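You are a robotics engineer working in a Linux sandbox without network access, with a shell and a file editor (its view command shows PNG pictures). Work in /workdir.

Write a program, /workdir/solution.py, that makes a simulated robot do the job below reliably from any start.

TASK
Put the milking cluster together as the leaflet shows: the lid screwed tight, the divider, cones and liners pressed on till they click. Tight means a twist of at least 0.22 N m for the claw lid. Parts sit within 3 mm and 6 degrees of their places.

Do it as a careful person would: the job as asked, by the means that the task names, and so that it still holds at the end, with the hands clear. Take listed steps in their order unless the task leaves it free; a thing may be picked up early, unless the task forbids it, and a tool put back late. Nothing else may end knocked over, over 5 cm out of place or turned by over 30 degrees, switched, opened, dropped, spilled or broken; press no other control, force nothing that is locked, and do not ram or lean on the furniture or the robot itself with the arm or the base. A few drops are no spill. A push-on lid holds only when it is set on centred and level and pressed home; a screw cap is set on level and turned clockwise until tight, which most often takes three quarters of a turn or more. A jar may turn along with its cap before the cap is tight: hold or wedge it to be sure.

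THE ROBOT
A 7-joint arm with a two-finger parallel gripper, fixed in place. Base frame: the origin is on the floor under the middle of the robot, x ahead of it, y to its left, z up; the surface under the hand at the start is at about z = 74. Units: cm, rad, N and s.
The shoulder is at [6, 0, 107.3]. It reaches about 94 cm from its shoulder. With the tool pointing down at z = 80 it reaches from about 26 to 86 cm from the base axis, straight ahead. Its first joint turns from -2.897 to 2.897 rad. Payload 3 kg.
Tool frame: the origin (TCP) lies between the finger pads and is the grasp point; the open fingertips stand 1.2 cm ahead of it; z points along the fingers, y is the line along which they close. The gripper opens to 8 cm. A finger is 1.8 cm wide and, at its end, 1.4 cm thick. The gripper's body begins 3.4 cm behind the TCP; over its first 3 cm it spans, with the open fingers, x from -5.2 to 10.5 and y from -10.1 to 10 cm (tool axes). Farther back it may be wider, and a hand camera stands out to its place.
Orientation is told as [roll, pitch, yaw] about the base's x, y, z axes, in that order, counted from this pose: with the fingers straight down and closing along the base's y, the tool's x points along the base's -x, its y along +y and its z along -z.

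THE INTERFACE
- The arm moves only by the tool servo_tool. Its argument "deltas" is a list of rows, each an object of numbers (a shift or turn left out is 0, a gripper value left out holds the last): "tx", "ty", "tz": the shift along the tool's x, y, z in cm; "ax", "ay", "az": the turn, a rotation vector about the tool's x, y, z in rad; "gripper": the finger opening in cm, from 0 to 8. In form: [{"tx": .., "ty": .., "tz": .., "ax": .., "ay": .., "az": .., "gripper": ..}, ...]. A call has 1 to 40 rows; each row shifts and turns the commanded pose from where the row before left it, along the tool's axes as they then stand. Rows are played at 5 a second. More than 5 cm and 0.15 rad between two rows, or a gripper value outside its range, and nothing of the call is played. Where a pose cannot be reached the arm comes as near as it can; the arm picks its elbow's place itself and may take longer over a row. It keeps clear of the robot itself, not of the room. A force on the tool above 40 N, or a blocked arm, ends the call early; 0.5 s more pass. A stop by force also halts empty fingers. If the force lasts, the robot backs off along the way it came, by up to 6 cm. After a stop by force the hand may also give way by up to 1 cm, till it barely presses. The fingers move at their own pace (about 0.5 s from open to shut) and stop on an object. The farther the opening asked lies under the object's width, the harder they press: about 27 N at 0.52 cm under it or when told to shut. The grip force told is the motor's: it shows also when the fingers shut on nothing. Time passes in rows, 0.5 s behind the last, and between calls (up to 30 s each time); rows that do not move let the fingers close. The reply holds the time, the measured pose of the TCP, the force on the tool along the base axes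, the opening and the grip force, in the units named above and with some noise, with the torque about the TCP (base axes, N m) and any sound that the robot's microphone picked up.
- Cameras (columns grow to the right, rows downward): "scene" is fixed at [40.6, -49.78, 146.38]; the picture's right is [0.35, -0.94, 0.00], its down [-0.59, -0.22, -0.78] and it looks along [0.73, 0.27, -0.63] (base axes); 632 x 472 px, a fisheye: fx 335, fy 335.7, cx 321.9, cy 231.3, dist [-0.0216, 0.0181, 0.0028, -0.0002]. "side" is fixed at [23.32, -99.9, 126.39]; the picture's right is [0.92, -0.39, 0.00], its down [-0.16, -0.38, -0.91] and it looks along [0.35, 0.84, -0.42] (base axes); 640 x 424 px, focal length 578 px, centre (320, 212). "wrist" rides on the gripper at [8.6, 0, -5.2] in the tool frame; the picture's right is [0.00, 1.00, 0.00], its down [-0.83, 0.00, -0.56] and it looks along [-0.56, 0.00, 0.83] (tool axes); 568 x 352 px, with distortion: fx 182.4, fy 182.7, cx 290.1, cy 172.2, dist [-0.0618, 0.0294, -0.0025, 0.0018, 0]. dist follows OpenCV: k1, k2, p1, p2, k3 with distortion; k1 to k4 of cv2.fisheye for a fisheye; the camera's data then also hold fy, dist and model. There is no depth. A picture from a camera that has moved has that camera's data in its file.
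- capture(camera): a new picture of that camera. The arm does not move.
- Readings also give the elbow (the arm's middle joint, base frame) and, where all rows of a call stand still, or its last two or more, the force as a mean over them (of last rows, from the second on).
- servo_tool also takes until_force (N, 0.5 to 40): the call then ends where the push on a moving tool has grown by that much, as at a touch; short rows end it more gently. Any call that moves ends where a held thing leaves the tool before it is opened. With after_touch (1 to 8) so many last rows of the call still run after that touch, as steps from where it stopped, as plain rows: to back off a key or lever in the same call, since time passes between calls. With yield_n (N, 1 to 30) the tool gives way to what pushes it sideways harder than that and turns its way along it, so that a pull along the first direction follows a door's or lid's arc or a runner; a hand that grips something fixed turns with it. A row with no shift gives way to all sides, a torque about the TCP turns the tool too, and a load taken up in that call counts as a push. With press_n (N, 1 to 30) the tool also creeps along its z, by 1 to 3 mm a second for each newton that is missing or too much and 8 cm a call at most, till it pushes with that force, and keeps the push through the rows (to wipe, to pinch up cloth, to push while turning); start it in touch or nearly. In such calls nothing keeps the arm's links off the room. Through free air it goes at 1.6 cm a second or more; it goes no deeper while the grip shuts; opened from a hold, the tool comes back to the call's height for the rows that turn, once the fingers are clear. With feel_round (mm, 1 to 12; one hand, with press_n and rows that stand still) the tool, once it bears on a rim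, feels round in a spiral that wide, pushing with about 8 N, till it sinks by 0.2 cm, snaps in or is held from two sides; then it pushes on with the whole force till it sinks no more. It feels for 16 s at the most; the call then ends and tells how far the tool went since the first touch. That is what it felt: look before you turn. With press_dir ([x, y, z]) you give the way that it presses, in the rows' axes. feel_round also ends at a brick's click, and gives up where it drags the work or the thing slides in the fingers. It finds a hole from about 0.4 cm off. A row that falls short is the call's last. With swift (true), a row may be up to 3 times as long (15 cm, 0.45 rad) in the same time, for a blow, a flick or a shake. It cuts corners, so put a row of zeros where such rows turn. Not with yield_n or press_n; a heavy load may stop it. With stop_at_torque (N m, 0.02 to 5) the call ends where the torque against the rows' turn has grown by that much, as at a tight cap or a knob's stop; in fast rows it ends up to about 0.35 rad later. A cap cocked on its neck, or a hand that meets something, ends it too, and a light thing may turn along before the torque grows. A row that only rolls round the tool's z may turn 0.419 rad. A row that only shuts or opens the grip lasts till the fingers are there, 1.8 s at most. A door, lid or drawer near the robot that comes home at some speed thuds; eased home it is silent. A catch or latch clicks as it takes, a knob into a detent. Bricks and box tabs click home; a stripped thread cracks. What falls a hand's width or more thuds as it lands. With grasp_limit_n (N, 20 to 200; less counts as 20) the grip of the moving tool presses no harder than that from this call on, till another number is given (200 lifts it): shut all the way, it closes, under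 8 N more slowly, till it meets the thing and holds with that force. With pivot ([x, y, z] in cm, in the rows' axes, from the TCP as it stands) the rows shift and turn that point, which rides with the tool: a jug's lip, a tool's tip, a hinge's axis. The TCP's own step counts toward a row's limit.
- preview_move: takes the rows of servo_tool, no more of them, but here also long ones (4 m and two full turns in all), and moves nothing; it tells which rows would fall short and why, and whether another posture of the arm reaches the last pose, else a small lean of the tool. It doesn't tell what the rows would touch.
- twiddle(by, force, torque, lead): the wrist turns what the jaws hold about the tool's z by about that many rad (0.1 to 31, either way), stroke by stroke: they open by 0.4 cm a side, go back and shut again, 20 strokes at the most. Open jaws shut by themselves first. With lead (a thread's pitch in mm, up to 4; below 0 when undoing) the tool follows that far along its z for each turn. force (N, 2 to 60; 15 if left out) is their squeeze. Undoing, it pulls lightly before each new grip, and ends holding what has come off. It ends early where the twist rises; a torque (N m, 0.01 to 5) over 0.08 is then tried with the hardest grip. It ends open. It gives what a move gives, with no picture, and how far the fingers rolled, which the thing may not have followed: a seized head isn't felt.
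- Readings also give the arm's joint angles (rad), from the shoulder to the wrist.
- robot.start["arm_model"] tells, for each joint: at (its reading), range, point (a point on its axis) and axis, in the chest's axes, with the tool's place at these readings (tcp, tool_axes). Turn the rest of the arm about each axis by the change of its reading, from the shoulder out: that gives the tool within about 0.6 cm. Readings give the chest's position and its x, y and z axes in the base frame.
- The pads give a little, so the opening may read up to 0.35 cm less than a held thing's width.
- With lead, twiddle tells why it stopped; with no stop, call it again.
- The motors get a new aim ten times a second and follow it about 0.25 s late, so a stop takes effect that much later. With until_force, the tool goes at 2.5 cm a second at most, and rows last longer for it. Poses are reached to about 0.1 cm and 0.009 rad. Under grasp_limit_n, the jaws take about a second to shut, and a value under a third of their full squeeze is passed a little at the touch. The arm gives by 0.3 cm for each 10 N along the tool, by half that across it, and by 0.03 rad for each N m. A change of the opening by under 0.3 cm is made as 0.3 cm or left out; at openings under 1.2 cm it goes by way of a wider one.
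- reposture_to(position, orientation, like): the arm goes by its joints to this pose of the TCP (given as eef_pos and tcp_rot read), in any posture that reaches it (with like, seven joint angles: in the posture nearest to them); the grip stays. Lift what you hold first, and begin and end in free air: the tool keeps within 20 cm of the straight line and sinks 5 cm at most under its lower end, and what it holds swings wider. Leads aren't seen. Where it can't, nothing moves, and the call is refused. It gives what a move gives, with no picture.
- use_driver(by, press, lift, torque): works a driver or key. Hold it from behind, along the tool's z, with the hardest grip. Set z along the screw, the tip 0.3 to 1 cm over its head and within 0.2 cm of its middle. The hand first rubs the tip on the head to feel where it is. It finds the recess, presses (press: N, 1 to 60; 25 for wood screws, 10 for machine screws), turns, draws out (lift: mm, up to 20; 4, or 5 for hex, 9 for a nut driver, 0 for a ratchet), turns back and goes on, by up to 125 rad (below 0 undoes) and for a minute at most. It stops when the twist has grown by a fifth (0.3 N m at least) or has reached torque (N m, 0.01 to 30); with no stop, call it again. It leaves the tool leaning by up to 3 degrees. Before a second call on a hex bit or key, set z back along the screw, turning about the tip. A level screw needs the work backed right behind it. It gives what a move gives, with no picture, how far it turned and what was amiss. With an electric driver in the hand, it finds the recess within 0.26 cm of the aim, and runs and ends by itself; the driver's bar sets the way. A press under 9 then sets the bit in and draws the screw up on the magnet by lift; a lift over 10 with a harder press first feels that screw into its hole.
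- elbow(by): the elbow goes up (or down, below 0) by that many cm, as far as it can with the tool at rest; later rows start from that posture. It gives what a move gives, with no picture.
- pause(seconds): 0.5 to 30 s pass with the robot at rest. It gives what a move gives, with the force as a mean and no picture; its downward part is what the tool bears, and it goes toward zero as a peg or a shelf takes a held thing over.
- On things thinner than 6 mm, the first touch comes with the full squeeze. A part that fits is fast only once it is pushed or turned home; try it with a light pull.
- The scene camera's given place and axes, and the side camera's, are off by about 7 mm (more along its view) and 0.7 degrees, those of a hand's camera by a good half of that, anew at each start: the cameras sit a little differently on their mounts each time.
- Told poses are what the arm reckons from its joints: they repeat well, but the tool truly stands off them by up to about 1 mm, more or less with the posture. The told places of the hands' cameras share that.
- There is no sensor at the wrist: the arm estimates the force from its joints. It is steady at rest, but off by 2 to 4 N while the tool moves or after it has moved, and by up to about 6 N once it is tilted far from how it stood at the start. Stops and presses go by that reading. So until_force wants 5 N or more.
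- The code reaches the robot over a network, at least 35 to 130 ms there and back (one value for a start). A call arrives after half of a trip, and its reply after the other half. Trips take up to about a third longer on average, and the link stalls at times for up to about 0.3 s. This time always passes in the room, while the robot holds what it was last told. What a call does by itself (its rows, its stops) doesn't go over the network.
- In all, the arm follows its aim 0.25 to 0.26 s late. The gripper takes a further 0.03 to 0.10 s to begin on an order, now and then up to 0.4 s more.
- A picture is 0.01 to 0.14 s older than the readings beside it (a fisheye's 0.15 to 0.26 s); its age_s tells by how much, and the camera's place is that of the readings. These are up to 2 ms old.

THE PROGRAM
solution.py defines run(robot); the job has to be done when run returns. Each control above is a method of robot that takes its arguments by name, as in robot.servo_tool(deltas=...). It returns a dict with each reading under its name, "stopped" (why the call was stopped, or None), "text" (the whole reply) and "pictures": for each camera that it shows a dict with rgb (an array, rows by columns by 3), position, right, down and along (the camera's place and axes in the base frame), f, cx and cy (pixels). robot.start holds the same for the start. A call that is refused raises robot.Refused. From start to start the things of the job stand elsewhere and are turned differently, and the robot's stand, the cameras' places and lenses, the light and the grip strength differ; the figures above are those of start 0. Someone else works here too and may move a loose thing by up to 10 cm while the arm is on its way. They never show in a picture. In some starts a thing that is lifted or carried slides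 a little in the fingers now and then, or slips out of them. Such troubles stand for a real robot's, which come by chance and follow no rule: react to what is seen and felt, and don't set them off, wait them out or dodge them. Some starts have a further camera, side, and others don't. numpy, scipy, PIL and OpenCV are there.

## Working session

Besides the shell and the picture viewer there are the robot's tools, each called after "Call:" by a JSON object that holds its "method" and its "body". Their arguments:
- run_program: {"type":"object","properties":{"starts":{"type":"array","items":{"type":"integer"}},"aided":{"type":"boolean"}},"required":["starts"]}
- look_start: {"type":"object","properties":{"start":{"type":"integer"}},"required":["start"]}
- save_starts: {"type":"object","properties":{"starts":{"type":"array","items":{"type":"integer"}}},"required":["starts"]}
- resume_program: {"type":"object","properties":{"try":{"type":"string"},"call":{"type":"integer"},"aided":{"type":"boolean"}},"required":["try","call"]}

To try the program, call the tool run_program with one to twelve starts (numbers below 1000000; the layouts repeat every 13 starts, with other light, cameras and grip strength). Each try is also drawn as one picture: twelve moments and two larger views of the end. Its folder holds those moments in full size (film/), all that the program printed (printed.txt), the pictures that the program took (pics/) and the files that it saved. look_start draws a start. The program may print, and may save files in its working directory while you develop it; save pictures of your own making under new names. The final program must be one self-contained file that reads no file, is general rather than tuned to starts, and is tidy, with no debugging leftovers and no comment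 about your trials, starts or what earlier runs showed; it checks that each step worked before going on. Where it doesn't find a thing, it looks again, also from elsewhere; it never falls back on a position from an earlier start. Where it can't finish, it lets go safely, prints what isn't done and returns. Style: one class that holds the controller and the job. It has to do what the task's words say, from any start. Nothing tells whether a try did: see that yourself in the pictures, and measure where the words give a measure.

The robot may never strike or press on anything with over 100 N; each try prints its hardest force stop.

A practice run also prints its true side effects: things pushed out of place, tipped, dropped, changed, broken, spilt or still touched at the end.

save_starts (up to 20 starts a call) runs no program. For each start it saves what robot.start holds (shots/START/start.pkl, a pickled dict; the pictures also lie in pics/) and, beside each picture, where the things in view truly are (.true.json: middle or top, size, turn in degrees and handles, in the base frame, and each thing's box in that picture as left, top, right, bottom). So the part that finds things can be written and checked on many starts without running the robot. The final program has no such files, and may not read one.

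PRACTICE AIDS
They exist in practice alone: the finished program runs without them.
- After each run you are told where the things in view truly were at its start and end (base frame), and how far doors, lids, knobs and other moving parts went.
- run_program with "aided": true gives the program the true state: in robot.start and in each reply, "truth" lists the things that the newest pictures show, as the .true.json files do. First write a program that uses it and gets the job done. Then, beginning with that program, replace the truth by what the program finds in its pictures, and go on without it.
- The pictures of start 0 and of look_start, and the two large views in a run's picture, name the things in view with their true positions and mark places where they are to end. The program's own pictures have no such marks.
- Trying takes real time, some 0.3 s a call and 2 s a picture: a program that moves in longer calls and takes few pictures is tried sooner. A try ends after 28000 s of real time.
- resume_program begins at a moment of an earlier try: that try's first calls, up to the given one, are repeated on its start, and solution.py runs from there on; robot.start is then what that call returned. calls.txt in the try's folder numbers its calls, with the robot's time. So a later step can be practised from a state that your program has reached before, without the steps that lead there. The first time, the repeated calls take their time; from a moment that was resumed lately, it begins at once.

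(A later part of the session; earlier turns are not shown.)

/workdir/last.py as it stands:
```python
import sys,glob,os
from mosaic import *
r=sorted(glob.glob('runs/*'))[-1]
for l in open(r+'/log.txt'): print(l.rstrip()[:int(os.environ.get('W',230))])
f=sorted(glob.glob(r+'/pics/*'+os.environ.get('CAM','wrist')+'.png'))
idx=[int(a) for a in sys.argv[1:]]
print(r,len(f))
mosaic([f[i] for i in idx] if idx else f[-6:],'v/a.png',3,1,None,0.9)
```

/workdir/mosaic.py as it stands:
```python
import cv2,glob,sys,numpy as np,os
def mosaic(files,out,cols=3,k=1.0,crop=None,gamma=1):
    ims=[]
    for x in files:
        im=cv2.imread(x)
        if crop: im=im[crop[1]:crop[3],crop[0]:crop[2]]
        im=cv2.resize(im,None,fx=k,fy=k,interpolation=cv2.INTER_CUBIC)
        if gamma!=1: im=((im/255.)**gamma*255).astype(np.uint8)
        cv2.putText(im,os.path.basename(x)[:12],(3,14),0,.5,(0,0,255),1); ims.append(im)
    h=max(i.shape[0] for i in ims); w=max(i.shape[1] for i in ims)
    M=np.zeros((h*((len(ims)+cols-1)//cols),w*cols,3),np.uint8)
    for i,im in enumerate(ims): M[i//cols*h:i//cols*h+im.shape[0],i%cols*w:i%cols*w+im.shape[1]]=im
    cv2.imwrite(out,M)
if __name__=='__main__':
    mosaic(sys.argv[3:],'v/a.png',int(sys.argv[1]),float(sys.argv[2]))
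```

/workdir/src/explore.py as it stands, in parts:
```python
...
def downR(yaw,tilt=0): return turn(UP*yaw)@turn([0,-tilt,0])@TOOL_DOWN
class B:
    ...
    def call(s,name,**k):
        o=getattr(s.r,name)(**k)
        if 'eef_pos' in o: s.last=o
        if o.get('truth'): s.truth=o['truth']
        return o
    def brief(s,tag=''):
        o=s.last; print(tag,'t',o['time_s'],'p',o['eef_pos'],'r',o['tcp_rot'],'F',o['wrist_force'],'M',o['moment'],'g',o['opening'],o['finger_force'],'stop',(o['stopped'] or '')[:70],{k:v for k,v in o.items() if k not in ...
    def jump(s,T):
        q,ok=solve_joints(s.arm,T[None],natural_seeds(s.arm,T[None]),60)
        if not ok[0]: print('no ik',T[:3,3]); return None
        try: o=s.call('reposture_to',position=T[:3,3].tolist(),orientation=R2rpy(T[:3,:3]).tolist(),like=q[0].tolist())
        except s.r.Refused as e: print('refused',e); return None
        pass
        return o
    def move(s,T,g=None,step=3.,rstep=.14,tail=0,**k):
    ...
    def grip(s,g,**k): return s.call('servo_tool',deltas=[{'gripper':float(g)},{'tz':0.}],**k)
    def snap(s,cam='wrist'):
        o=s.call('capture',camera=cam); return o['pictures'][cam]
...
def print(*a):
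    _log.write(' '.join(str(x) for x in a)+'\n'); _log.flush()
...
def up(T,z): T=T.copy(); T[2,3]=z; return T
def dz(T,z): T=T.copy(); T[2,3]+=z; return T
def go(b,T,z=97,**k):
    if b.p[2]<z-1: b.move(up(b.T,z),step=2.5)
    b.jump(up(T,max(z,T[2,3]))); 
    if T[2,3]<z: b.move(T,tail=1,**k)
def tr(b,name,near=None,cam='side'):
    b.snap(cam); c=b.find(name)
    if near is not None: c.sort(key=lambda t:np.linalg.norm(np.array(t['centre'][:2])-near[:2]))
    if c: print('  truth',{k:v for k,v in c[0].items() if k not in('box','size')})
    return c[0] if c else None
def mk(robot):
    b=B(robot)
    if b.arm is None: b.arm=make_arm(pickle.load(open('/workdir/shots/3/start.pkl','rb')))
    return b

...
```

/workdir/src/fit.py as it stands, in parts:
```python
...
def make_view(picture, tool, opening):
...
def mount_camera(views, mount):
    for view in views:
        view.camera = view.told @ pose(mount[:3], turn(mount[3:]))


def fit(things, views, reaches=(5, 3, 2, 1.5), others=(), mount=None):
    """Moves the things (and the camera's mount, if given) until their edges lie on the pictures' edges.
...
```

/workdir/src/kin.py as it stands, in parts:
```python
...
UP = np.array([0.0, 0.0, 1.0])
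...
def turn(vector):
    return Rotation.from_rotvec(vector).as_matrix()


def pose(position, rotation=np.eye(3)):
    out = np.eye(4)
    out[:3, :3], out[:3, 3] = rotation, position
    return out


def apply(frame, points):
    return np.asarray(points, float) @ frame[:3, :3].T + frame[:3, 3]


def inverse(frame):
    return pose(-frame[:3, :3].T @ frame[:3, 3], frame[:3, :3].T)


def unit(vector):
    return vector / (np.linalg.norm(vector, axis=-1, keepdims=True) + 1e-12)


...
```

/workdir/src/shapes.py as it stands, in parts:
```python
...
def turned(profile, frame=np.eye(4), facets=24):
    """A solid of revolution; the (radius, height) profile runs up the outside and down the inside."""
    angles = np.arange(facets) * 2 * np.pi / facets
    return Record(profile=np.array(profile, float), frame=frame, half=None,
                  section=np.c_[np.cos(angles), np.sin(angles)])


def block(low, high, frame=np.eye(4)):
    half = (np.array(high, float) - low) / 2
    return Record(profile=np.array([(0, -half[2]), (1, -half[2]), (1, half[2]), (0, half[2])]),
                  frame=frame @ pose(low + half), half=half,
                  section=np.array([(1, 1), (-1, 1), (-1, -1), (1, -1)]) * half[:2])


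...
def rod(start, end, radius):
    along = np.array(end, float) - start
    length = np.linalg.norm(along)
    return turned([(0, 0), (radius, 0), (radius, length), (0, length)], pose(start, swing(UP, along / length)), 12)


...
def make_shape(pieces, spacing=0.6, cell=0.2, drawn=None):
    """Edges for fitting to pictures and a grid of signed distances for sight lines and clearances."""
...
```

Call:
{"method": "resume_program", "body": {"try": "009_start3", "call": 44, "aided": true}}

```text
start 3: the program ran to its end; ended at 67 s after 16 calls; force stops 0; side effects: none; picture: runs/011_start3/film.png
truly, at the start (base frame, cm): valve ball middle [53.3, 46.2, 75.0], turned -71.0 degrees; claw seal middle [77.7, 39.3, 75.8], turned -92.0 degrees; teat cup shell middle [75.5, -49.7, 79.9], turned 105.0 degrees; teat cup shell middle [54.3, -11.0, 79.9], turned 165.0 degrees; teat cup shell middle [54.3, -26.1, 79.9], turned 85.0 degrees; teat cup shell middle [62.6, -44.2, 79.9], turned -3.0 degrees; claw lid middle [79.1, 20.1, 76.8], turned 15.0 degrees; air divider middle [81.4, 4.2, 75.1], turned 51.0 degrees; amber sight cone middle [60.5, 25.0, 76.1], turned -52.0 degrees; teat cup liner middle [64.7, 23.7, 76.1], turned 153.0 degrees; amber sight cone middle [54.9, 53.5, 76.1], turned 117.0 degrees; teat cup liner middle [79.4, -8.7, 76.1], turned -153.0 degrees; amber sight cone middle [80.4, 11.4, 76.1], turned 79.0 degrees; teat cup liner middle [70.2, -24.6, 76.3], turned -19.0 degrees; amber sight cone middle [67.3, 34.5, 76.1], turned -91.0 degrees; teat cup liner middle [66.8, -34.9, 76.1], turned -169.0 degrees
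truly, at the end (base frame, cm): valve ball middle [67.1, 2.0, 77.2], turned -112.0 degrees; claw seal middle [67.1, 2.0, 78.7], turned -86.0 degrees; teat cup shell middle [54.3, -11.0, 79.9], turned 165.0 degrees; teat cup shell middle [54.3, -26.1, 79.9], turned 85.0 degrees; teat cup shell middle [62.6, -44.2, 79.9], turned -3.0 degrees; claw lid middle [79.1, 20.1, 76.8], turned 15.0 degrees; air divider middle [81.4, 4.2, 75.1], turned 51.0 degrees; amber sight cone middle [60.5, 25.0, 76.1], turned -52.0 degrees; teat cup liner middle [64.7, 23.7, 76.1], turned 153.0 degrees; amber sight cone middle [54.9, 53.5, 76.1], turned 117.0 degrees; teat cup liner middle [79.4, -8.7, 76.1], turned -153.0 degrees; amber sight cone middle [80.4, 11.4, 76.1], turned 79.0 degrees; teat cup liner middle [70.2, -24.6, 76.3], turned -19.0 degrees; amber sight cone middle [67.3, 34.5, 76.1], turned -91.0 degrees; teat cup liner middle [66.8, -34.9, 76.1], turned -169.0 degrees; leaflet middle [95.4, 2.0, 87.3], turned -90.0 degrees
```

```bash
cd /workdir; python3 last.py -5 -3 -1
```

```text
over t 59.1 p [67.1, 2.01, 81.16] r [0.0, 0.0, 1.571] F [-0.1, -0.4, -0.3] M [0.11, -0.02, 0.24] g 5.15 0.1 stop  {}
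  truth {'name': 'claw seal', 'centre': [67.1, 2.1, 79.5], 'yaw': -85.0, 'tilt': 4, 'foot_top_z': [78.9, 80.0]}
press t 60.7 p [66.97, 2.01, 80.98] r [0.003, 0.0, 1.57] F [-2.7, -0.8, 3.6] M [0.29, 0.17, 0.24] g 5.21 0.6 stop  {'mean force': [-2.79, -0.84, 3.52]}
  truth {'name': 'claw seal', 'centre': [67.1, 2.1, 79.4], 'yaw': -85.0, 'tilt': 4, 'foot_top_z': [78.9, 79.9]}
press t 62.3 p [67.0, 2.0, 80.85] r [0.008, 0.003, 1.571] F [-5.1, -1.8, 10.8] M [0.17, 0.27, 0.23] g 5.21 1.3 stop  {'mean force': [-5.77, -2.0, 11.9]}
  truth {'name': 'claw seal', 'centre': [67.1, 2.0, 79.4], 'yaw': -86.0, 'tilt': 5, 'foot_top_z': [78.9, 79.9]}
press t 64.1 p [67.05, 1.97, 80.11] r [-0.003, -0.004, 1.571] F [-4.1, -1.3, 10.4] M [0.13, 0.16, 0.09] g 5.24 2.4 stop  {'mean force': [-8.58, -1.81, 19.48]}
  truth {'name': 'claw seal', 'centre': [67.1, 2.0, 78.7], 'yaw': -86.0, 'tilt': 0, 'foot_top_z': [78.5, 78.9]}
press t 65.6 p [67.04, 1.98, 80.09] r [-0.007, 0.004, 1.571] F [-7.4, -1.7, 15.8] M [0.13, 0.12, 0.11] g 5.24 2.3 stop  {'mean force': [-7.39, -1.74, 15.69]}
  truth {'name': 'claw seal', 'centre': [67.1, 2.0, 78.7], 'yaw': -86.0, 'tilt': 0, 'foot_top_z': [78.5, 78.9]}
  truth {'name': 'claw seal', 'centre': [67.1, 2.0, 78.7], 'yaw': -86.0, 'tilt': 0, 'foot_top_z': [78.5, 78.9]}
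runs/011_start3 8
```

View /workdir/v/a.png

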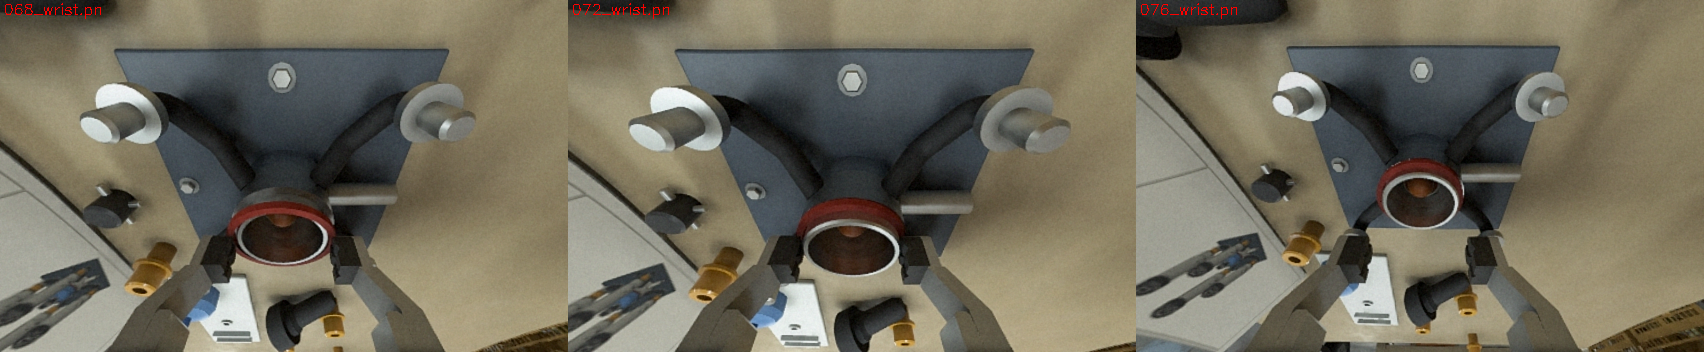

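```bash
cd /workdir
tail -1 runs/011_start3/calls.txt | cut -c1-60; cat > e.py <<'E'
def push(b,T,z0,z1,name,near,lim=30,st=.25):
    for z in np.arange(z0,z1-.01,-st):
        b.move(up(T,z),step=.3,tail=2); o=b.last
        print('   z %.2f'%z,o['eef_pos'],o['wrist_force'],(o['stopped'] or '')[:40],{k:v for k,v in o.items() if 'sound' in k or 'hear' in k or 'micro' in k},[l for l in o['text'].split('\n') if 'click' in l])
        if o['wrist_force'][2]>lim or o['stopped']: break
    tr(b,name,near,cam='wrist')
def run(robot):
    b=mk(robot); C=np.array([67.04,2.02,74]); R=downR(0)
    T=pose([79.1,20.1,76.2],R); b.grip(8); go(b,T,z=90); b.grip(0)
    T=pose(C+[0,0,8],R); go(b,T,z=90); b.move(T,tail=1)
    b.move(dz(T,-3.0),step=.3,until_force=6); b.brief('down'); tr(b,'lid',cam='wrist')
    o=b.call('twiddle',by=12,force=30,torque=0.4,lead=3); b.brief('twiddle'); tr(b,'lid',cam='wrist')
    b.move(dz(b.T,8)); b.grip(5)
    T=pose([81.4,4.2,76.4],downR(np.radians(51))); go(b,T,z=90); b.move(T,tail=1); b.grip(0); b.brief('div'); tr(b,'divider',cam='wrist')
    T=pose(C+[0,0,12],R); go(b,T,z=90); b.move(T,tail=1); b.brief('over'); tr(b,'divider',cam='wrist')
    push(b,T,85.5,83,'divider',C); b.move(dz(b.T,.5)); b.grip(4); b.move(dz(b.T,4)); tr(b,'divider',cam='wrist')
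    T=pose([60.5,25,77.8],downR(0)); b.grip(5); go(b,T,z=92); b.move(T,tail=1); b.grip(0); b.brief('cone'); tr(b,'cone',T[:3,3],cam='wrist')
    S=C+[-6.4,6.4,0]; T=pose(S+[0,0,10.5],R); go(b,T,z=92); b.move(T,tail=1); b.brief('over'); tr(b,'cone',S,cam='wrist')
    push(b,T,83.6,80.5,'cone',S); b.move(dz(b.T,.5)); b.grip(4); b.move(dz(b.T,4)); tr(b,'cone',S,cam='wrist')
E
cat src/kin.py src/explore.py e.py > solution.py
```

```text
60 67.3 s capture
```

Call:
{"method": "resume_program", "body": {"try": "011_start3", "call": 60, "aided": true}}

```text
start 3: the program ran to its end; ended at 190 s after 68 calls; force stops 1, the hardest at 43 N; side effects: none; picture: runs/012_start3/film.png
truly, at the start (base frame, cm): valve ball middle [53.3, 46.2, 75.0], turned -71.0 degrees; claw seal middle [77.7, 39.3, 75.8], turned -92.0 degrees; teat cup shell middle [75.5, -49.7, 79.9], turned 105.0 degrees; teat cup shell middle [54.3, -11.0, 79.9], turned 165.0 degrees; teat cup shell middle [54.3, -26.1, 79.9], turned 85.0 degrees; teat cup shell middle [62.6, -44.2, 79.9], turned -3.0 degrees; claw lid middle [79.1, 20.1, 76.8], turned 15.0 degrees; air divider middle [81.4, 4.2, 75.1], turned 51.0 degrees; amber sight cone middle [60.5, 25.0, 76.1], turned -52.0 degrees; teat cup liner middle [64.7, 23.7, 76.1], turned 153.0 degrees; amber sight cone middle [54.9, 53.5, 76.1], turned 117.0 degrees; teat cup liner middle [79.4, -8.7, 76.1], turned -153.0 degrees; amber sight cone middle [80.4, 11.4, 76.1], turned 79.0 degrees; teat cup liner middle [70.2, -24.6, 76.3], turned -19.0 degrees; amber sight cone middle [67.3, 34.5, 76.1], turned -91.0 degrees; teat cup liner middle [66.8, -34.9, 76.1], turned -169.0 degrees
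truly, at the end (base frame, cm): claw seal middle [67.1, 2.0, 78.7], turned -86.0 degrees; teat cup shell middle [54.3, -11.0, 79.9], turned 165.0 degrees; teat cup shell middle [54.3, -26.1, 79.9], turned 85.0 degrees; teat cup shell middle [62.6, -44.2, 79.9], turned -3.0 degrees; claw lid middle [67.0, 2.0, 80.9], turned -178.0 degrees; air divider middle [67.0, 2.0, 83.0], turned -1.0 degrees; amber sight cone middle [60.6, 8.4, 80.2], turned -48.0 degrees; teat cup liner middle [64.9, 23.4, 76.1], turned 167.0 degrees; amber sight cone middle [54.9, 53.5, 76.1], turned 117.0 degrees; teat cup liner middle [79.4, -8.7, 76.1], turned -153.0 degrees; amber sight cone middle [80.4, 11.4, 76.1], turned 79.0 degrees; teat cup liner middle [70.2, -24.6, 76.3], turned -19.0 degrees; amber sight cone middle [67.3, 34.5, 76.1], turned -91.0 degrees; teat cup liner middle [66.8, -34.9, 76.1], turned -169.0 degrees; white parts board middle [77.4, 30.3, 74.8], turned -92.0 degrees; leaflet middle [96.2, 2.0, 87.3], turned -90.0 degrees
```

```bash
cd /workdir; python3 last.py -8 -7 -5 -4 -3 -1
```

```text
down t 83.6 p [67.09, 2.09, 80.7] r [0.003, 0.004, -0.003] F [4.5, -1.7, -2.4] M [0.71, 0.24, 0.07] g 5.83 30.8 stop stopped in row 6: the force on the tool changed by as much as was aske {'stopped in row 6': "the force on the too
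  truth {'name': 'claw lid', 'centre': [67.0, 2.0, 81.4], 'yaw': 9.0, 'tilt': 0, 'foot_top_z': [79.3, 83.4]}
twiddle t 127.7 p [66.99, 2.08, 80.29] r [0.009, -0.002, 0.854] F [0.1, 0.2, 0.3] M [0.25, 0.06, -0.02] g 7.38 0.1 stop the twist at the wrist rose to the torque asked for {'mean force': [-0.13, 0.33, 0.3], 'fingers rolled': 9.495
  truth {'name': 'claw lid', 'centre': [67.0, 2.0, 80.9], 'yaw': -178.0, 'tilt': 0, 'foot_top_z': [78.9, 82.9]}
div t 137.2 p [81.45, 4.2, 76.41] r [0.0, 0.004, 0.894] F [-1.3, -0.5, 0.4] M [0.13, -0.09, 0.03] g 2.48 31.4 stop  {'mean force': [-1.13, -0.36, 0.4]}
  truth {'name': 'air divider', 'centre': [81.5, 4.1, 75.1], 'yaw': 51.0, 'tilt': 0, 'foot_top_z': [74.0, 76.2]}
over t 143.2 p [67.11, 2.03, 86.03] r [-0.002, 0.003, 0.003] F [1.0, 0.6, 1.1] M [0.06, -0.14, 0.08] g 2.48 30.9 stop  {}
  truth {'name': 'air divider', 'centre': [67.1, 2.0, 84.7], 'yaw': 0.0, 'tilt': 0, 'foot_top_z': [83.6, 85.8]}
   z 85.50 [67.08, 2.04, 85.45] [1.3, 0.2, 0.7]  {} []
   z 85.25 [67.0, 1.99, 85.25] [1.5, 0.3, 0.2]  {} []
   z 85.00 [67.07, 2.05, 85.12] [1.0, 0.0, 2.4]  {} []
   z 84.75 [66.99, 2.03, 84.56] [1.6, 1.7, -0.2]  {} []
   z 84.50 [66.98, 2.03, 84.55] [-0.2, 2.9, -0.1]  {} []
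   z 84.25 [67.01, 2.05, 84.47] [-2.7, 3.2, 3.6]  {} []
   z 84.00 [67.02, 2.06, 84.43] [-8.5, 4.7, 12.4]  {} []
   z 83.75 [67.11, 2.05, 84.3] [-12.3, 4.4, 25.0]  {} []
   z 83.50 [67.08, 2.08, 84.14] [-5.3, 2.5, 2.7] stopped in row 5: the force on the tool  {'heard': 'snap'} []
  truth {'name': 'air divider', 'centre': [67.0, 2.0, 83.0], 'yaw': -1.0, 'tilt': 0, 'foot_top_z': [81.9, 84.1]}
  truth {'name': 'air divider', 'centre': [67.0, 2.0, 83.0], 'yaw': -1.0, 'tilt': 0, 'foot_top_z': [81.9, 84.1]}
cone t 166.2 p [60.49, 24.89, 77.84] r [0.0, 0.002, 0.0] F [1.0, 1.2, 1.7] M [0.0, 0.22, 0.09] g 2.64 31.1 stop  {'mean force': [0.88, 1.05, 1.77], 'stops so far': '1, the hardest at 43 N'}
  truth {'name': 'amber sight cone', 'centre': [60.5, 24.8, 76.2], 'yaw': -51.0, 'tilt': 0, 'foot_top_z': [74.0, 78.3]}
over t 171.8 p [60.69, 8.47, 84.51] r [-0.004, 0.005, 0.0] F [0.9, 0.1, 1.2] M [0.14, 0.08, 0.04] g 2.64 31.0 stop  {'stops so far': '1, the hardest at 43 N'}
  truth {'name': 'amber sight cone', 'centre': [60.7, 8.4, 82.9], 'yaw': -51.0, 'tilt': 0, 'foot_top_z': [80.7, 85.0]}
   z 83.60 [60.61, 8.4, 83.55] [-1.1, -0.3, 1.5]  {} []
   z 83.35 [60.63, 8.39, 83.36] [-0.5, -0.5, 0.8]  {} []
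   z 83.10 [60.59, 8.46, 83.12] [0.4, 1.8, 1.6]  {} []
   z 82.85 [60.73, 8.44, 82.89] [-0.4, 2.3, 2.0]  {} []
   z 82.60 [60.63, 8.44, 82.6] [0.8, 3.6, 2.1]  {} []
   z 82.35 [60.64, 8.4, 82.26] [0.8, 1.2, 0.9]  {} []
   z 82.10 [60.62, 8.42, 82.19] [0.2, -0.3, 1.5]  {} []
   z 81.85 [60.65, 8.44, 81.96] [-1.0, 0.0, 5.0]  {} []
   z 81.60 [60.68, 8.44, 81.93] [-2.4, 0.8, 12.1]  {} []
   z 81.35 [60.66, 8.45, 81.78] [-7.0, 0.7, 20.4]  {'heard': 'snap'} []
   z 81.10 [60.64, 8.46, 81.73] [-12.1, 2.1, 34.2]  {} []
  truth {'name': 'amber sight cone', 'centre': [60.6, 8.4, 80.2], 'yaw': -48.0, 'tilt': 0, 'foot_top_z': [78.0, 82.3]}
  truth {'name': 'amber sight cone', 'centre': [60.6, 8.4, 80.2], 'yaw': -48.0, 'tilt': 0, 'foot_top_z': [78.0, 82.3]}
runs/012_start3 11
```

View /workdir/v/a.png

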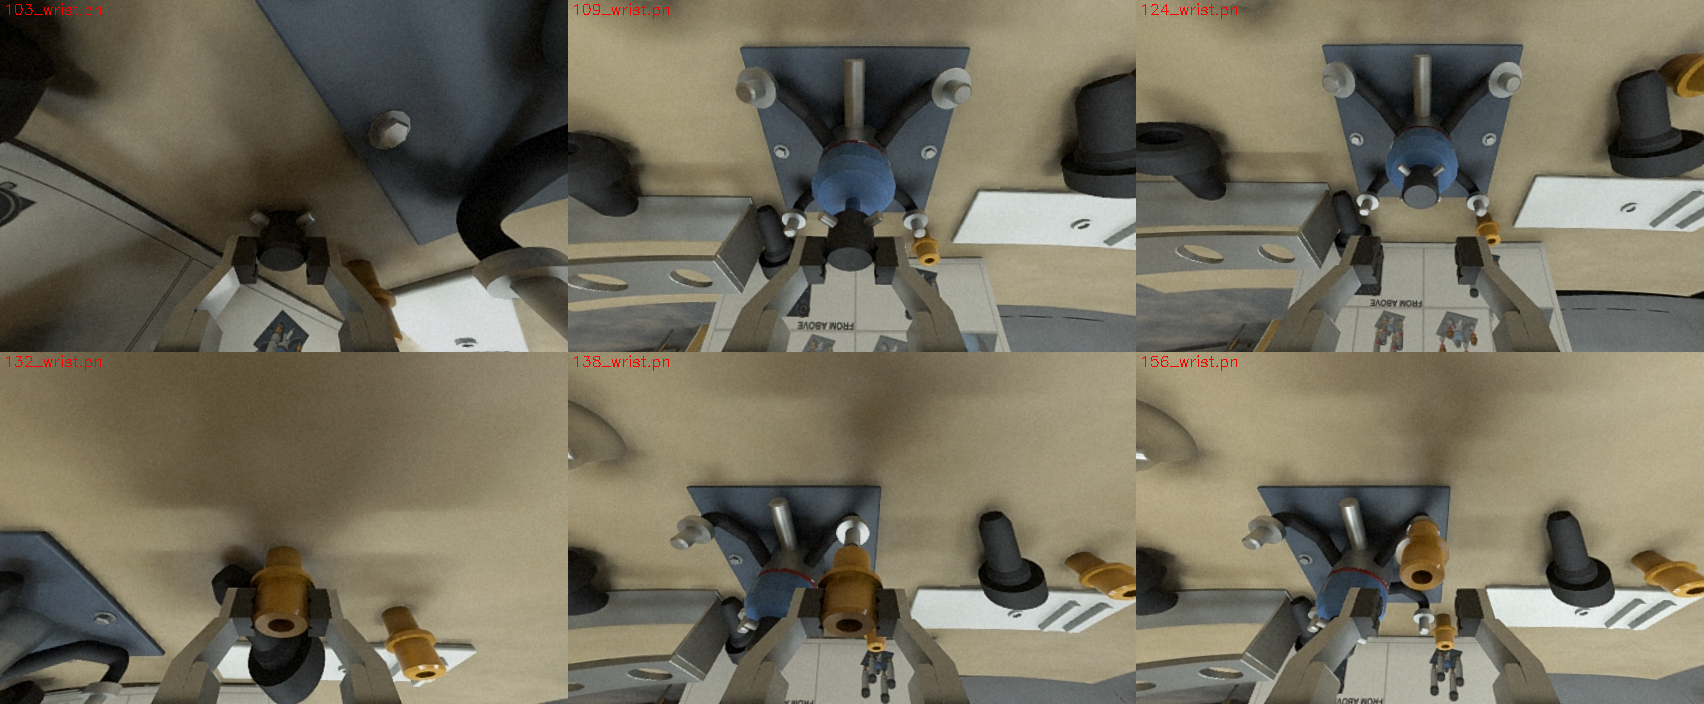

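```bash
cd /workdir
cat m2.py | head -60; cat lib.py | head -50
```

```text
from m1 import *
import m1
sets=pickle.load(open('sets.pkl','rb')); m=sets[1][1]
V=views_of('005_start3')[:9]; V0=views_of('003_start3')+views_of('004_start3'); 
for v in V[6:]: v.opening=1.8; v.free=free_of_hand(v)
mount_camera(V+V0,m)
def ray(v,uv):
    K=np.array([[v.focal[0],0,v.centre[0]],[0,v.focal[1],v.centre[1]],[0,0,1]]); n=cv2.undistortPointsIter(np.array(uv,float).reshape(1,1,2),K,v.lens,None,None,(3,40,1e-9)).ravel()
    return unit(v.camera[:3,:3]@[n[0],n[1],1])
def tri(*a):
    A=np.zeros((3,3)); b=np.zeros(3)
    for i,p in a:
        v=V[i]; uv=(np.array(p)-(490*(i%4),455*(i//4))+.5)/1.75-.5+(150,50); r=ray(v,uv); M=np.eye(3)-np.outer(r,r); A+=M; b+=M@v.camera[:3,3]
    return np.linalg.solve(A,b)
C=np.array([67.1,2.08,74])
print('nipple tip',tri((4,(270,592)),(5,(780,627)))-[54.34,-11.47,74],'root',tri((4,(262,616)),(5,(766,640)))-[54.34,-11.47,74])
print('outlet tip',tri((1,(555,113)),(2,(1062,153)),(3,(1868,45)))-C,'root',tri((1,(668,138)),(3,(1756,123)),(0,(231,120)))-C)
print('hose root',tri((2,(1262,160)),(1,(785,165)))-C,'mid',tri((2,(1333,97)),(1,(840,135)))-C,'bend',tri((2,(1412,72)),(1,(912,130)))-C)
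P['claw']=np.array([6.4,5.65,4.3,1.3,.6,.45,8.8,.45,2.8,4.3,2.45,5.5,2.2])
def claw_p(p):
    a,zt,zf,rf,rs,tf,hp,zp,rb,zsh,rn,zr,ri=p
    ps=[block((-hp,-hp,0),(hp,hp,zp)),turned([(0,1.5),(rb,1.5),(rb,zsh),(rn,zsh),(rn,zr),(ri,zr),(ri,2.3),(0,2.3)],facets=32)]
    for sx in (-1,1):
        for sy in (-1,1): ps.append(turned([(0,zf-tf),(rf,zf-tf),(rf,zf),(rs,zf),(rs,zt-.1),(rs-.1,zt),(0,zt)],pose([sx*a,sy*a,0])))
    return ps
F['claw']=claw_p; S['claw']=make_shape(claw_p(P['claw']),cell=.2)
T=[Record(kind='claw',shape=S['claw'],pose=pose(C),slack=np.array([1,1,1e-4,1e-5,1e-5,.1]))]
VV=V[:4]+V[7:9]+V0[:3]
tune('claw',[(T,VV,m)],.05); print(T[0].pose[:3,3],Rotation.from_matrix(T[0].pose[:3,:3]).as_rotvec()*57.3)
ims=[draw(V[i],T,3.2,200,C+[0,0,4]) for i in (1,2,3)]
for n in ('038','043','048'):
    im=cv2.imread(f'runs/005_start3/pics/{n}_side.png'); ims.append(cv2.resize(im[0:320,150:470],None,fx=2,fy=2,interpolation=cv2.INTER_CUBIC))
tile(ims,3)
import numpy as np, cv2, json, pickle
from scipy.spatial.transform import Rotation as Rot
class Cam:
    def __init__(s,p):
        s.p=np.array(p['position'],float); R=np.array([p['right'],p['down'],p['along']],float)
        u,_,v=np.linalg.svd(R); s.R=u@v
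        s.K=np.array([[p['f'],0,p['cx']],[0,p.get('fy',p['f']),p['cy']],[0,0,1.]])
        s.d=np.array(p.get('dist',[0,0,0,0,0]),float); s.fish=p.get('model')=='fisheye'
        s.rgb=p.get('rgb')
    def proj(s,P):
        P=np.asarray(P,float); sh=P.shape[:-1]; c=(P.reshape(-1,3)-s.p)@s.R.T
        x=c[:,0]/c[:,2]; y=c[:,1]/c[:,2]; r2=x*x+y*y; d=s.d
        if s.fish:
            r=np.sqrt(r2)+1e-12; t=np.arctan(r); k=t*(1+d[0]*t**2+d[1]*t**4+d[2]*t**6+d[3]*t**8)/r; u,v=x*k,y*k
        else:
            k=1+d[0]*r2+d[1]*r2*r2+d[4]*r2**3; u=x*k+2*d[2]*x*y+d[3]*(r2+2*x*x); v=y*k+d[2]*(r2+2*y*y)+2*d[3]*x*y
        return np.stack([s.K[0,0]*u+s.K[0,2],s.K[1,1]*v+s.K[1,2]],-1).reshape(*sh,2)
    def ray(s,uv):
        uv=np.asarray(uv,float); sh=uv.shape[:-1]; q=uv.reshape(-1,1,2)
        if s.fish: n=cv2.fisheye.undistortPoints(q,s.K,s.d)
        else: n=cv2.undistortPointsIter(q,s.K,s.d,None,None,(3,40,1e-9))
        n=n.reshape(-1,2); r=np.c_[n,np.ones(len(n))]@s.R; r/=np.linalg.norm(r,axis=1,keepdims=True)
        return r.reshape(*sh,3)
    def onz(s,uv,z):
        r=s.ray(uv); return s.p+r*((z-s.p[2])/r[...,2])[...,None]
def load(path):
    p=json.load(open(path.replace('.png','.json'))); p['rgb']=cv2.imread(path)[:,:,::-1].copy(); return Cam(p)
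def tri(cams,uvs):
    A=np.zeros((3,3)); b=np.zeros(3)
    for c,uv in zip(cams,uvs):
        r=c.ray(uv); M=np.eye(3)-np.outer(r,r); A+=M; b+=M@c.p
    return np.linalg.solve(A,b)
def save(name,rgb,k=1):
    if k!=1: rgb=cv2.resize(rgb,None,fx=k,fy=k,interpolation=cv2.INTER_CUBIC)
    cv2.imwrite(name,rgb[:,:,::-1] if rgb.ndim==3 else rgb)
```

```bash
cd /workdir; python3 -c "
from mosaic import *
import glob
f=sorted(glob.glob('runs/004_start3/pics/*wrist.png'))[1:]
print([x[-13:-10] for x in f])
mosaic([f[i] for i in (0,1,5,6,7,8,9,10,11,12,13,2)],'v/a.png',3,1.1,None,0.9)
"
```

```text
['002', '004', '007', '009', '011', '014', '016', '018', '021', '023', '026', '028', '031', '033']
```

View /workdir/v/a.png

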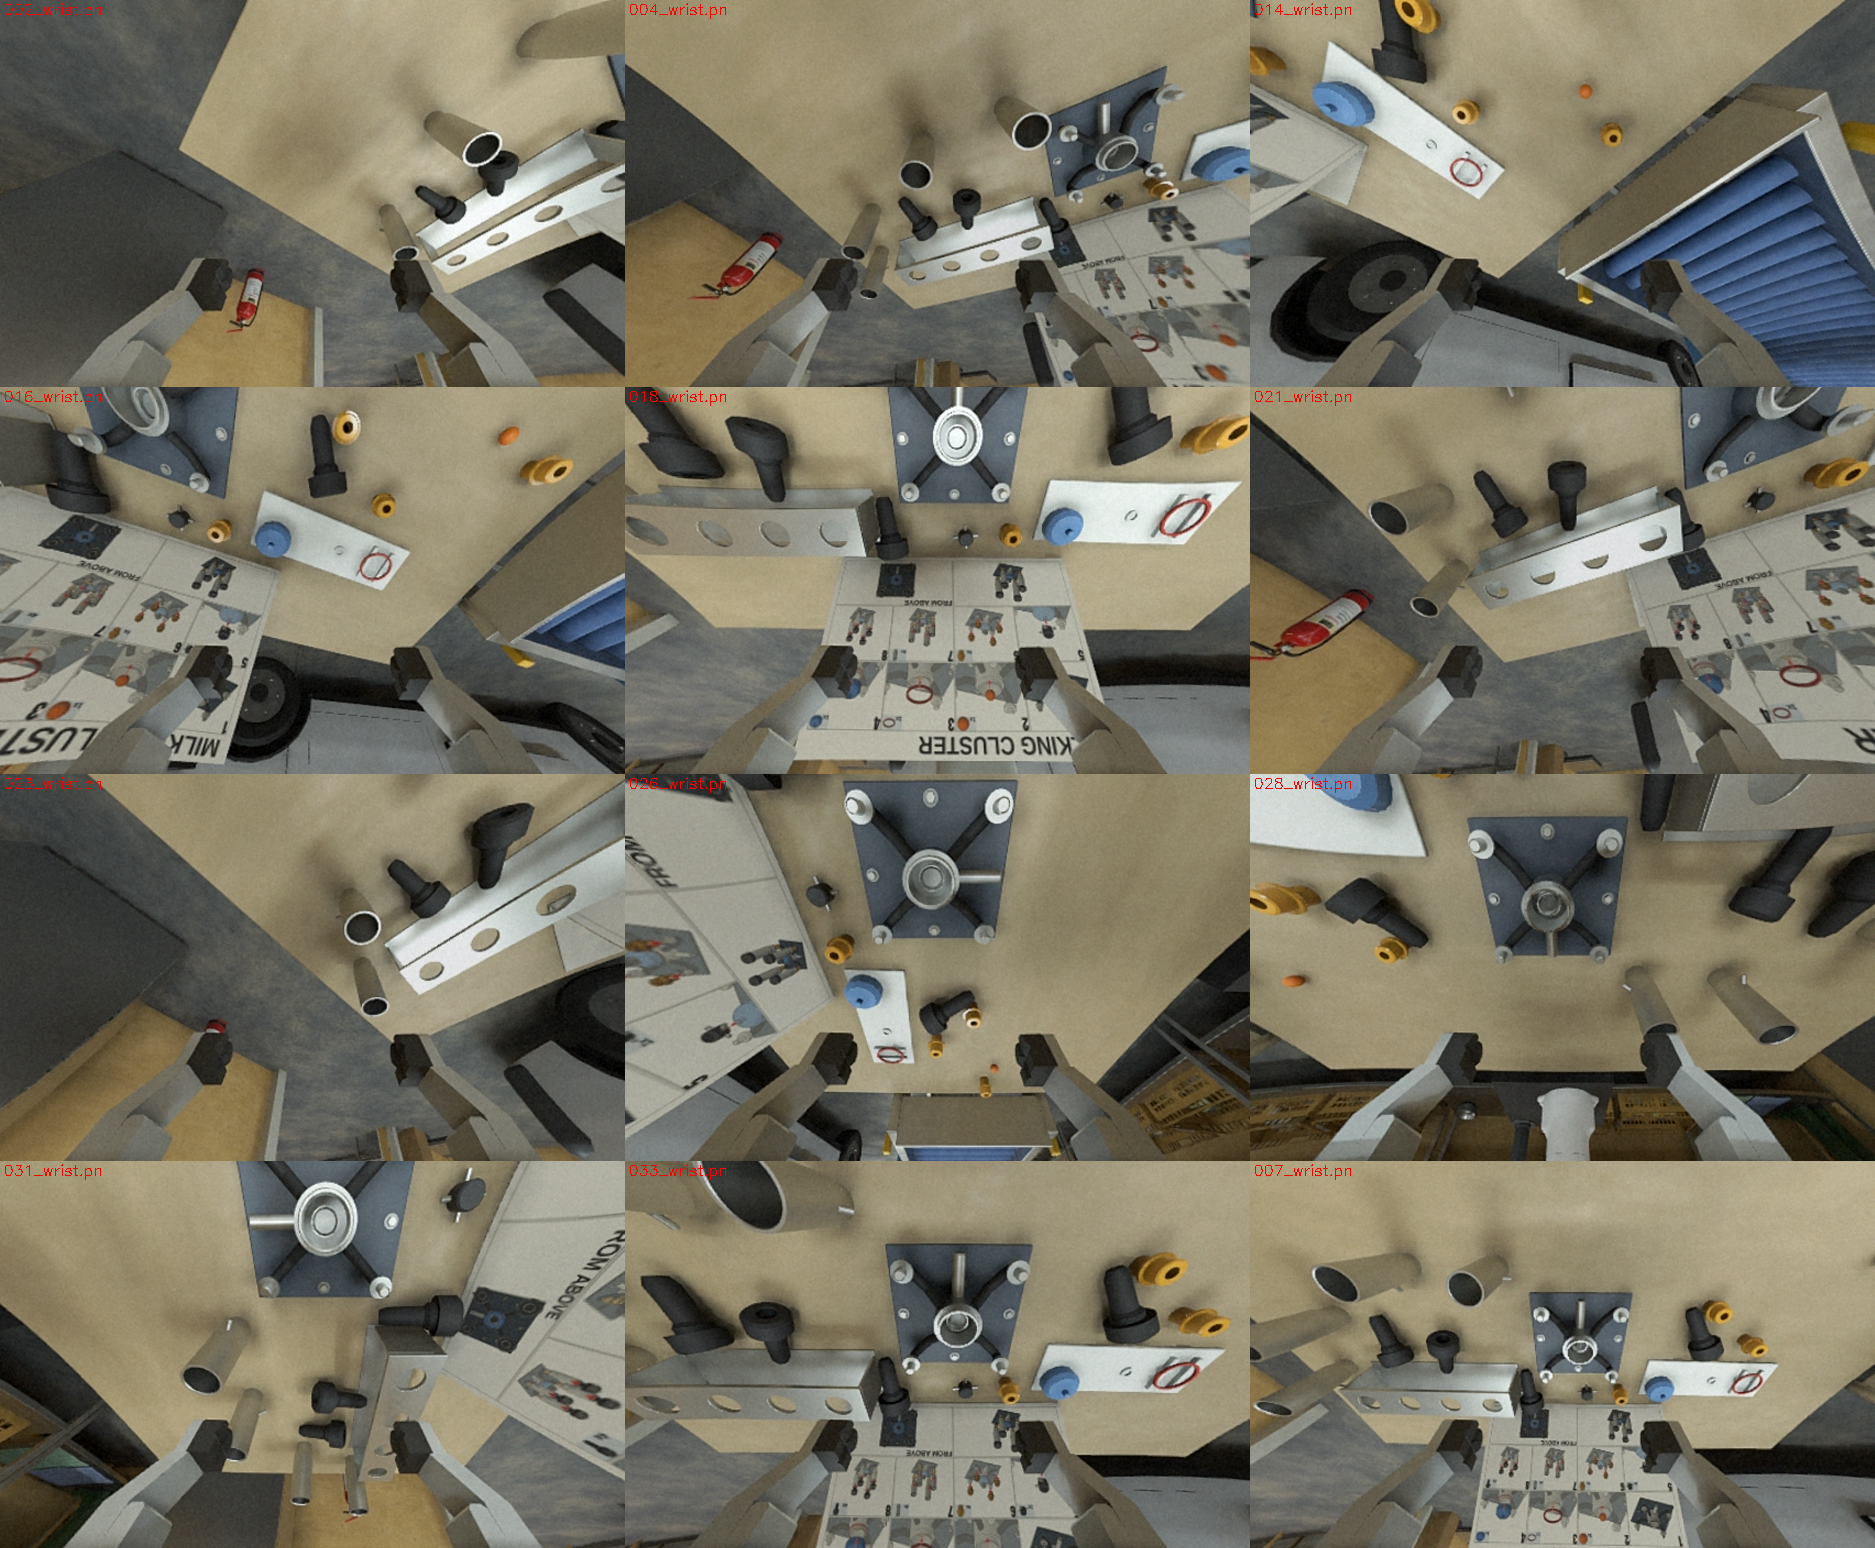

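```bash
cd /workdir; cat > src/parts.py <<'E'


# ---------------------------------------------------------------- the parts

SPIGOTS = [np.array([x, y, 0]) * 6.4 for x, y in ((1, 1), (1, -1), (-1, 1), (-1, -1))]
DIAGONALS = [unit(spigot) for spigot in SPIGOTS]


def claw_pieces():
    pieces = [block((-8.8, -8.8, 0), (8.8, 8.8, 0.45)),
              turned([(0, 0.45), (2.2, 0.45), (2.2, 2.3), (2.85, 3.3), (2.85, 4.5), (2.47, 4.5), (2.47, 5.5),
                      (2.22, 5.5), (2.22, 3.3), (1.2, 2.2), (0, 2.2)], facets=32),
              rod((-2.5, 0, 1.67), (-8, 0, 1.67), 0.65)]
    pieces += [turned([(0, 3.55), (1.28, 3.55), (1.28, 4.05), (0.6, 4.05), (0.6, 5.5), (0.5, 5.6), (0, 5.6)],
                      pose(spigot)) for spigot in SPIGOTS]
    hose = ((2.3, 3.0), (5.5, 1.2), (8.0, 1.2), (9.05, 2.2), (9.05, 3.5))
    for way in DIAGONALS:
        path = [way * r + UP * z for r, z in hose]
        pieces += [rod(start, end, 0.65) for start, end in zip(path, path[1:])]
    return pieces


def make_shapes():
    arc = np.linspace(0, np.pi, 9)
    shapes = {
        'ball': [turned(np.c_[np.sin(arc).round(6), 1 - np.cos(arc)], facets=16)],
        'seal': [turned([(2.55, 0), (2.95, 0), (2.95, 0.4), (2.55, 0.4)], facets=32)],
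        'lid': [turned([(0, 1.8), (2.6, 1.8), (2.6, 0), (3, 0), (3, 1.8), (2.2, 2.7), (0.9, 3.05), (0.48, 3.05),
                        (0.48, 4), (0, 4)])],
        'divider': [turned([(0, 0), (1.3, 0), (1.3, 2.2), (0, 2.2)])]
        + [rod(way * 1.2 + UP * 0.75, way * 2.2 + UP * 0.75, 0.27) for way in DIAGONALS],
        'cone': [turned([(0.6, 0), (1.15, 0), (1.15, 2.22), (1.8, 2.22), (1.8, 2.5), (1.37, 2.5), (1.37, 4.3),
                         (0.6, 4.3)])],
        'shell': [turned([(1.5, 0), (1.86, 0), (1.86, 2.3), (2.14, 2.6), (2.14, 11.8), (1.81, 11.8), (1.81, 2.6),
                          (1.5, 2.3)]), rod((2.0, 0, 4.6), (3.1, 0, 3.85), 0.27)],
        'liner': [turned([(0, 0), (0.85, 0), (1.27, 1), (1.41, 5.8), (1.8, 6.1), (1.8, 7), (2.7, 7), (2.7, 9.3),
                          (2.33, 9.7), (1.05, 9.7), (1.05, 7), (0, 7)])]}
    shapes = {kind: make_shape(pieces) for kind, pieces in shapes.items()}
    shapes['claw'] = make_shape(claw_pieces(), drawn=7)
    return shapes
E
tail -1 runs/012_start3/calls.txt | cut -c1-60; python3 - <<'E'
s=open('/workdir/e.py').read()
open('/workdir/src/explore.py','a').write(s[:s.index('def run')].replace("if 'sound' in k or 'hear' in k or 'micro' in k},[l for l in o['text'].split('\\n') if 'click' in l])","if 'hear' in k},o['opening'])"))
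E
cat > e.py <<'E'
def lying(c,head,tilt=77):
    R=turn(UP*head)@turn([0,np.radians(tilt),0]); return pose(np.array(c)-R[:,2]*4.85,R)
def run(robot):
    b=mk(robot); C=np.array([67.04,2.02,74]); S=C+[-6.4,6.4,0]; SH=make_shapes(); m=np.r_[.49,-.23,.41,np.radians([-.13,-.11,-.18])]
    T=pose([54.145,-11.58,84.3],downR(np.radians(-50))); b.grip(7); go(b,T,z=95); b.move(T,tail=1); b.snap(); b.grip(0); b.brief('shell'); tr(b,'shell',T[:3,3],cam='wrist')
    T=pose(S+[0,0,19.5],downR(np.radians(55))); go(b,T,z=102); b.move(T,tail=1); b.brief('over'); tr(b,'shell',S,cam='wrist')
    push(b,T,92.8,90,'shell',S,lim=12,st=.4); b.grip(6); b.move(dz(b.T,5)); tr(b,'shell',S,cam='wrist')
    V=[]
    for p in ([68,24,97],[70,30,97]):
        go(b,pose(p,downR(0)),z=97); b.call('pause',seconds=.5); V.append(make_view(b.snap(),b.T,6))
    mount_camera(V,m); best=[]
    for h in range(-40,41,20):
        t=Record(shape=SH['liner'],pose=lying([64.9,23.4,76.1],np.radians(h)),slack=np.array([1,1,.1,.02,.02,1])); fit([t],V); best.append((t.support,h,t))
    t=max(best,key=lambda x:x[0])[2]; print(t.support,t.pose)
    ax=t.pose[:3,2]; h=np.arctan2(ax[1],ax[0]); H=apply(t.pose,[0,0,8.35])
    R=turn(UP*h)@turn([0,.6,0])@downR(np.pi); T=pose(H,R); b.grip(8)
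    b.jump(pose(H-R[:,2]*14,R)); b.move(T,tail=1); b.move(T,tail=1); b.brief('at liner'); b.snap(); b.grip(0); b.brief('grip'); tr(b,'liner',H,cam='wrist')
    G=inverse(t.pose)@T
    b.move(dz(T,10)); b.brief('lift'); tr(b,'liner',H,cam='wrist'); b.move(up(b.T,103));
    P=pose(S+[0,0,19.5],turn(UP*0)); T=P@G; print(T); b.jump(T); b.move(T,tail=1); b.brief('over'); tr(b,'liner',S,cam='wrist'); b.snap('side')
    b.move(dz(T,-6),step=1); push(b,T,T[2,3]-6,T[2,3]-9.3,'liner',S,lim=25,st=.4); b.snap('side')
    b.grip(8); tr(b,'liner',S,cam='wrist'); b.move(b.T@pose([0,0,-6])); tr(b,'liner',S,cam='wrist')
E
cat src/kin.py src/shapes.py src/fit.py src/parts.py src/explore.py e.py > solution.py
```

```text
128 189.8 s capture
```

Call:
{"method": "resume_program", "body": {"try": "012_start3", "call": 128, "aided": true}}

```text
start 3: the program ran to its end; ended at 269 s after 61 calls; force stops 1, the hardest at 43 N; side effects: wj shell1 is still touched; picture: runs/013_start3/film.png
truly, at the start (base frame, cm): valve ball middle [53.3, 46.2, 75.0], turned -71.0 degrees; claw seal middle [77.7, 39.3, 75.8], turned -92.0 degrees; teat cup shell middle [75.5, -49.7, 79.9], turned 105.0 degrees; teat cup shell middle [54.3, -11.0, 79.9], turned 165.0 degrees; teat cup shell middle [54.3, -26.1, 79.9], turned 85.0 degrees; teat cup shell middle [62.6, -44.2, 79.9], turned -3.0 degrees; claw lid middle [79.1, 20.1, 76.8], turned 15.0 degrees; air divider middle [81.4, 4.2, 75.1], turned 51.0 degrees; amber sight cone middle [60.5, 25.0, 76.1], turned -52.0 degrees; teat cup liner middle [64.7, 23.7, 76.1], turned 153.0 degrees; amber sight cone middle [54.9, 53.5, 76.1], turned 117.0 degrees; teat cup liner middle [79.4, -8.7, 76.1], turned -153.0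 degrees; amber sight cone middle [80.4, 11.4, 76.1], turned 79.0 degrees; teat cup liner middle [70.2, -24.6, 76.3], turned -19.0 degrees; amber sight cone middle [67.3, 34.5, 76.1], turned -91.0 degrees; teat cup liner middle [66.8, -34.9, 76.1], turned -169.0 degrees
truly, at the end (base frame, cm): teat cup shell middle [75.5, -49.7, 79.9], turned 105.0 degrees; teat cup shell middle [56.7, 8.4, 90.6], turned -90.0 degrees; teat cup shell middle [54.3, -26.1, 79.9], turned 85.0 degrees; teat cup shell middle [62.6, -44.2, 79.9], turned -3.0 degrees; claw lid middle [67.0, 2.0, 80.9], turned -178.0 degrees; air divider middle [67.0, 2.0, 83.0], turned -1.0 degrees; amber sight cone middle [60.6, 8.4, 80.2], turned -47.0 degrees; teat cup liner middle [64.9, 23.4, 76.1], turned 167.0 degrees; amber sight cone middle [54.9, 53.5, 76.1], turned 117.0 degrees; teat cup liner middle [79.4, -8.7, 76.1], turned -153.0 degrees; amber sight cone middle [80.4, 11.4, 76.1], turned 79.0 degrees; teat cup liner middle [70.2, -24.6, 76.3], turned -19.0 degrees; amber sight cone middle [67.3, 34.5, 76.1], turned -91.0 degrees; teat cup liner middle [66.8, -34.9, 76.1], turned -169.0 degrees; white parts board middle [77.4, 30.3, 74.8], turned -92.0 degrees; leaflet middle [96.2, 2.0, 87.3], turned -90.0 degrees
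```

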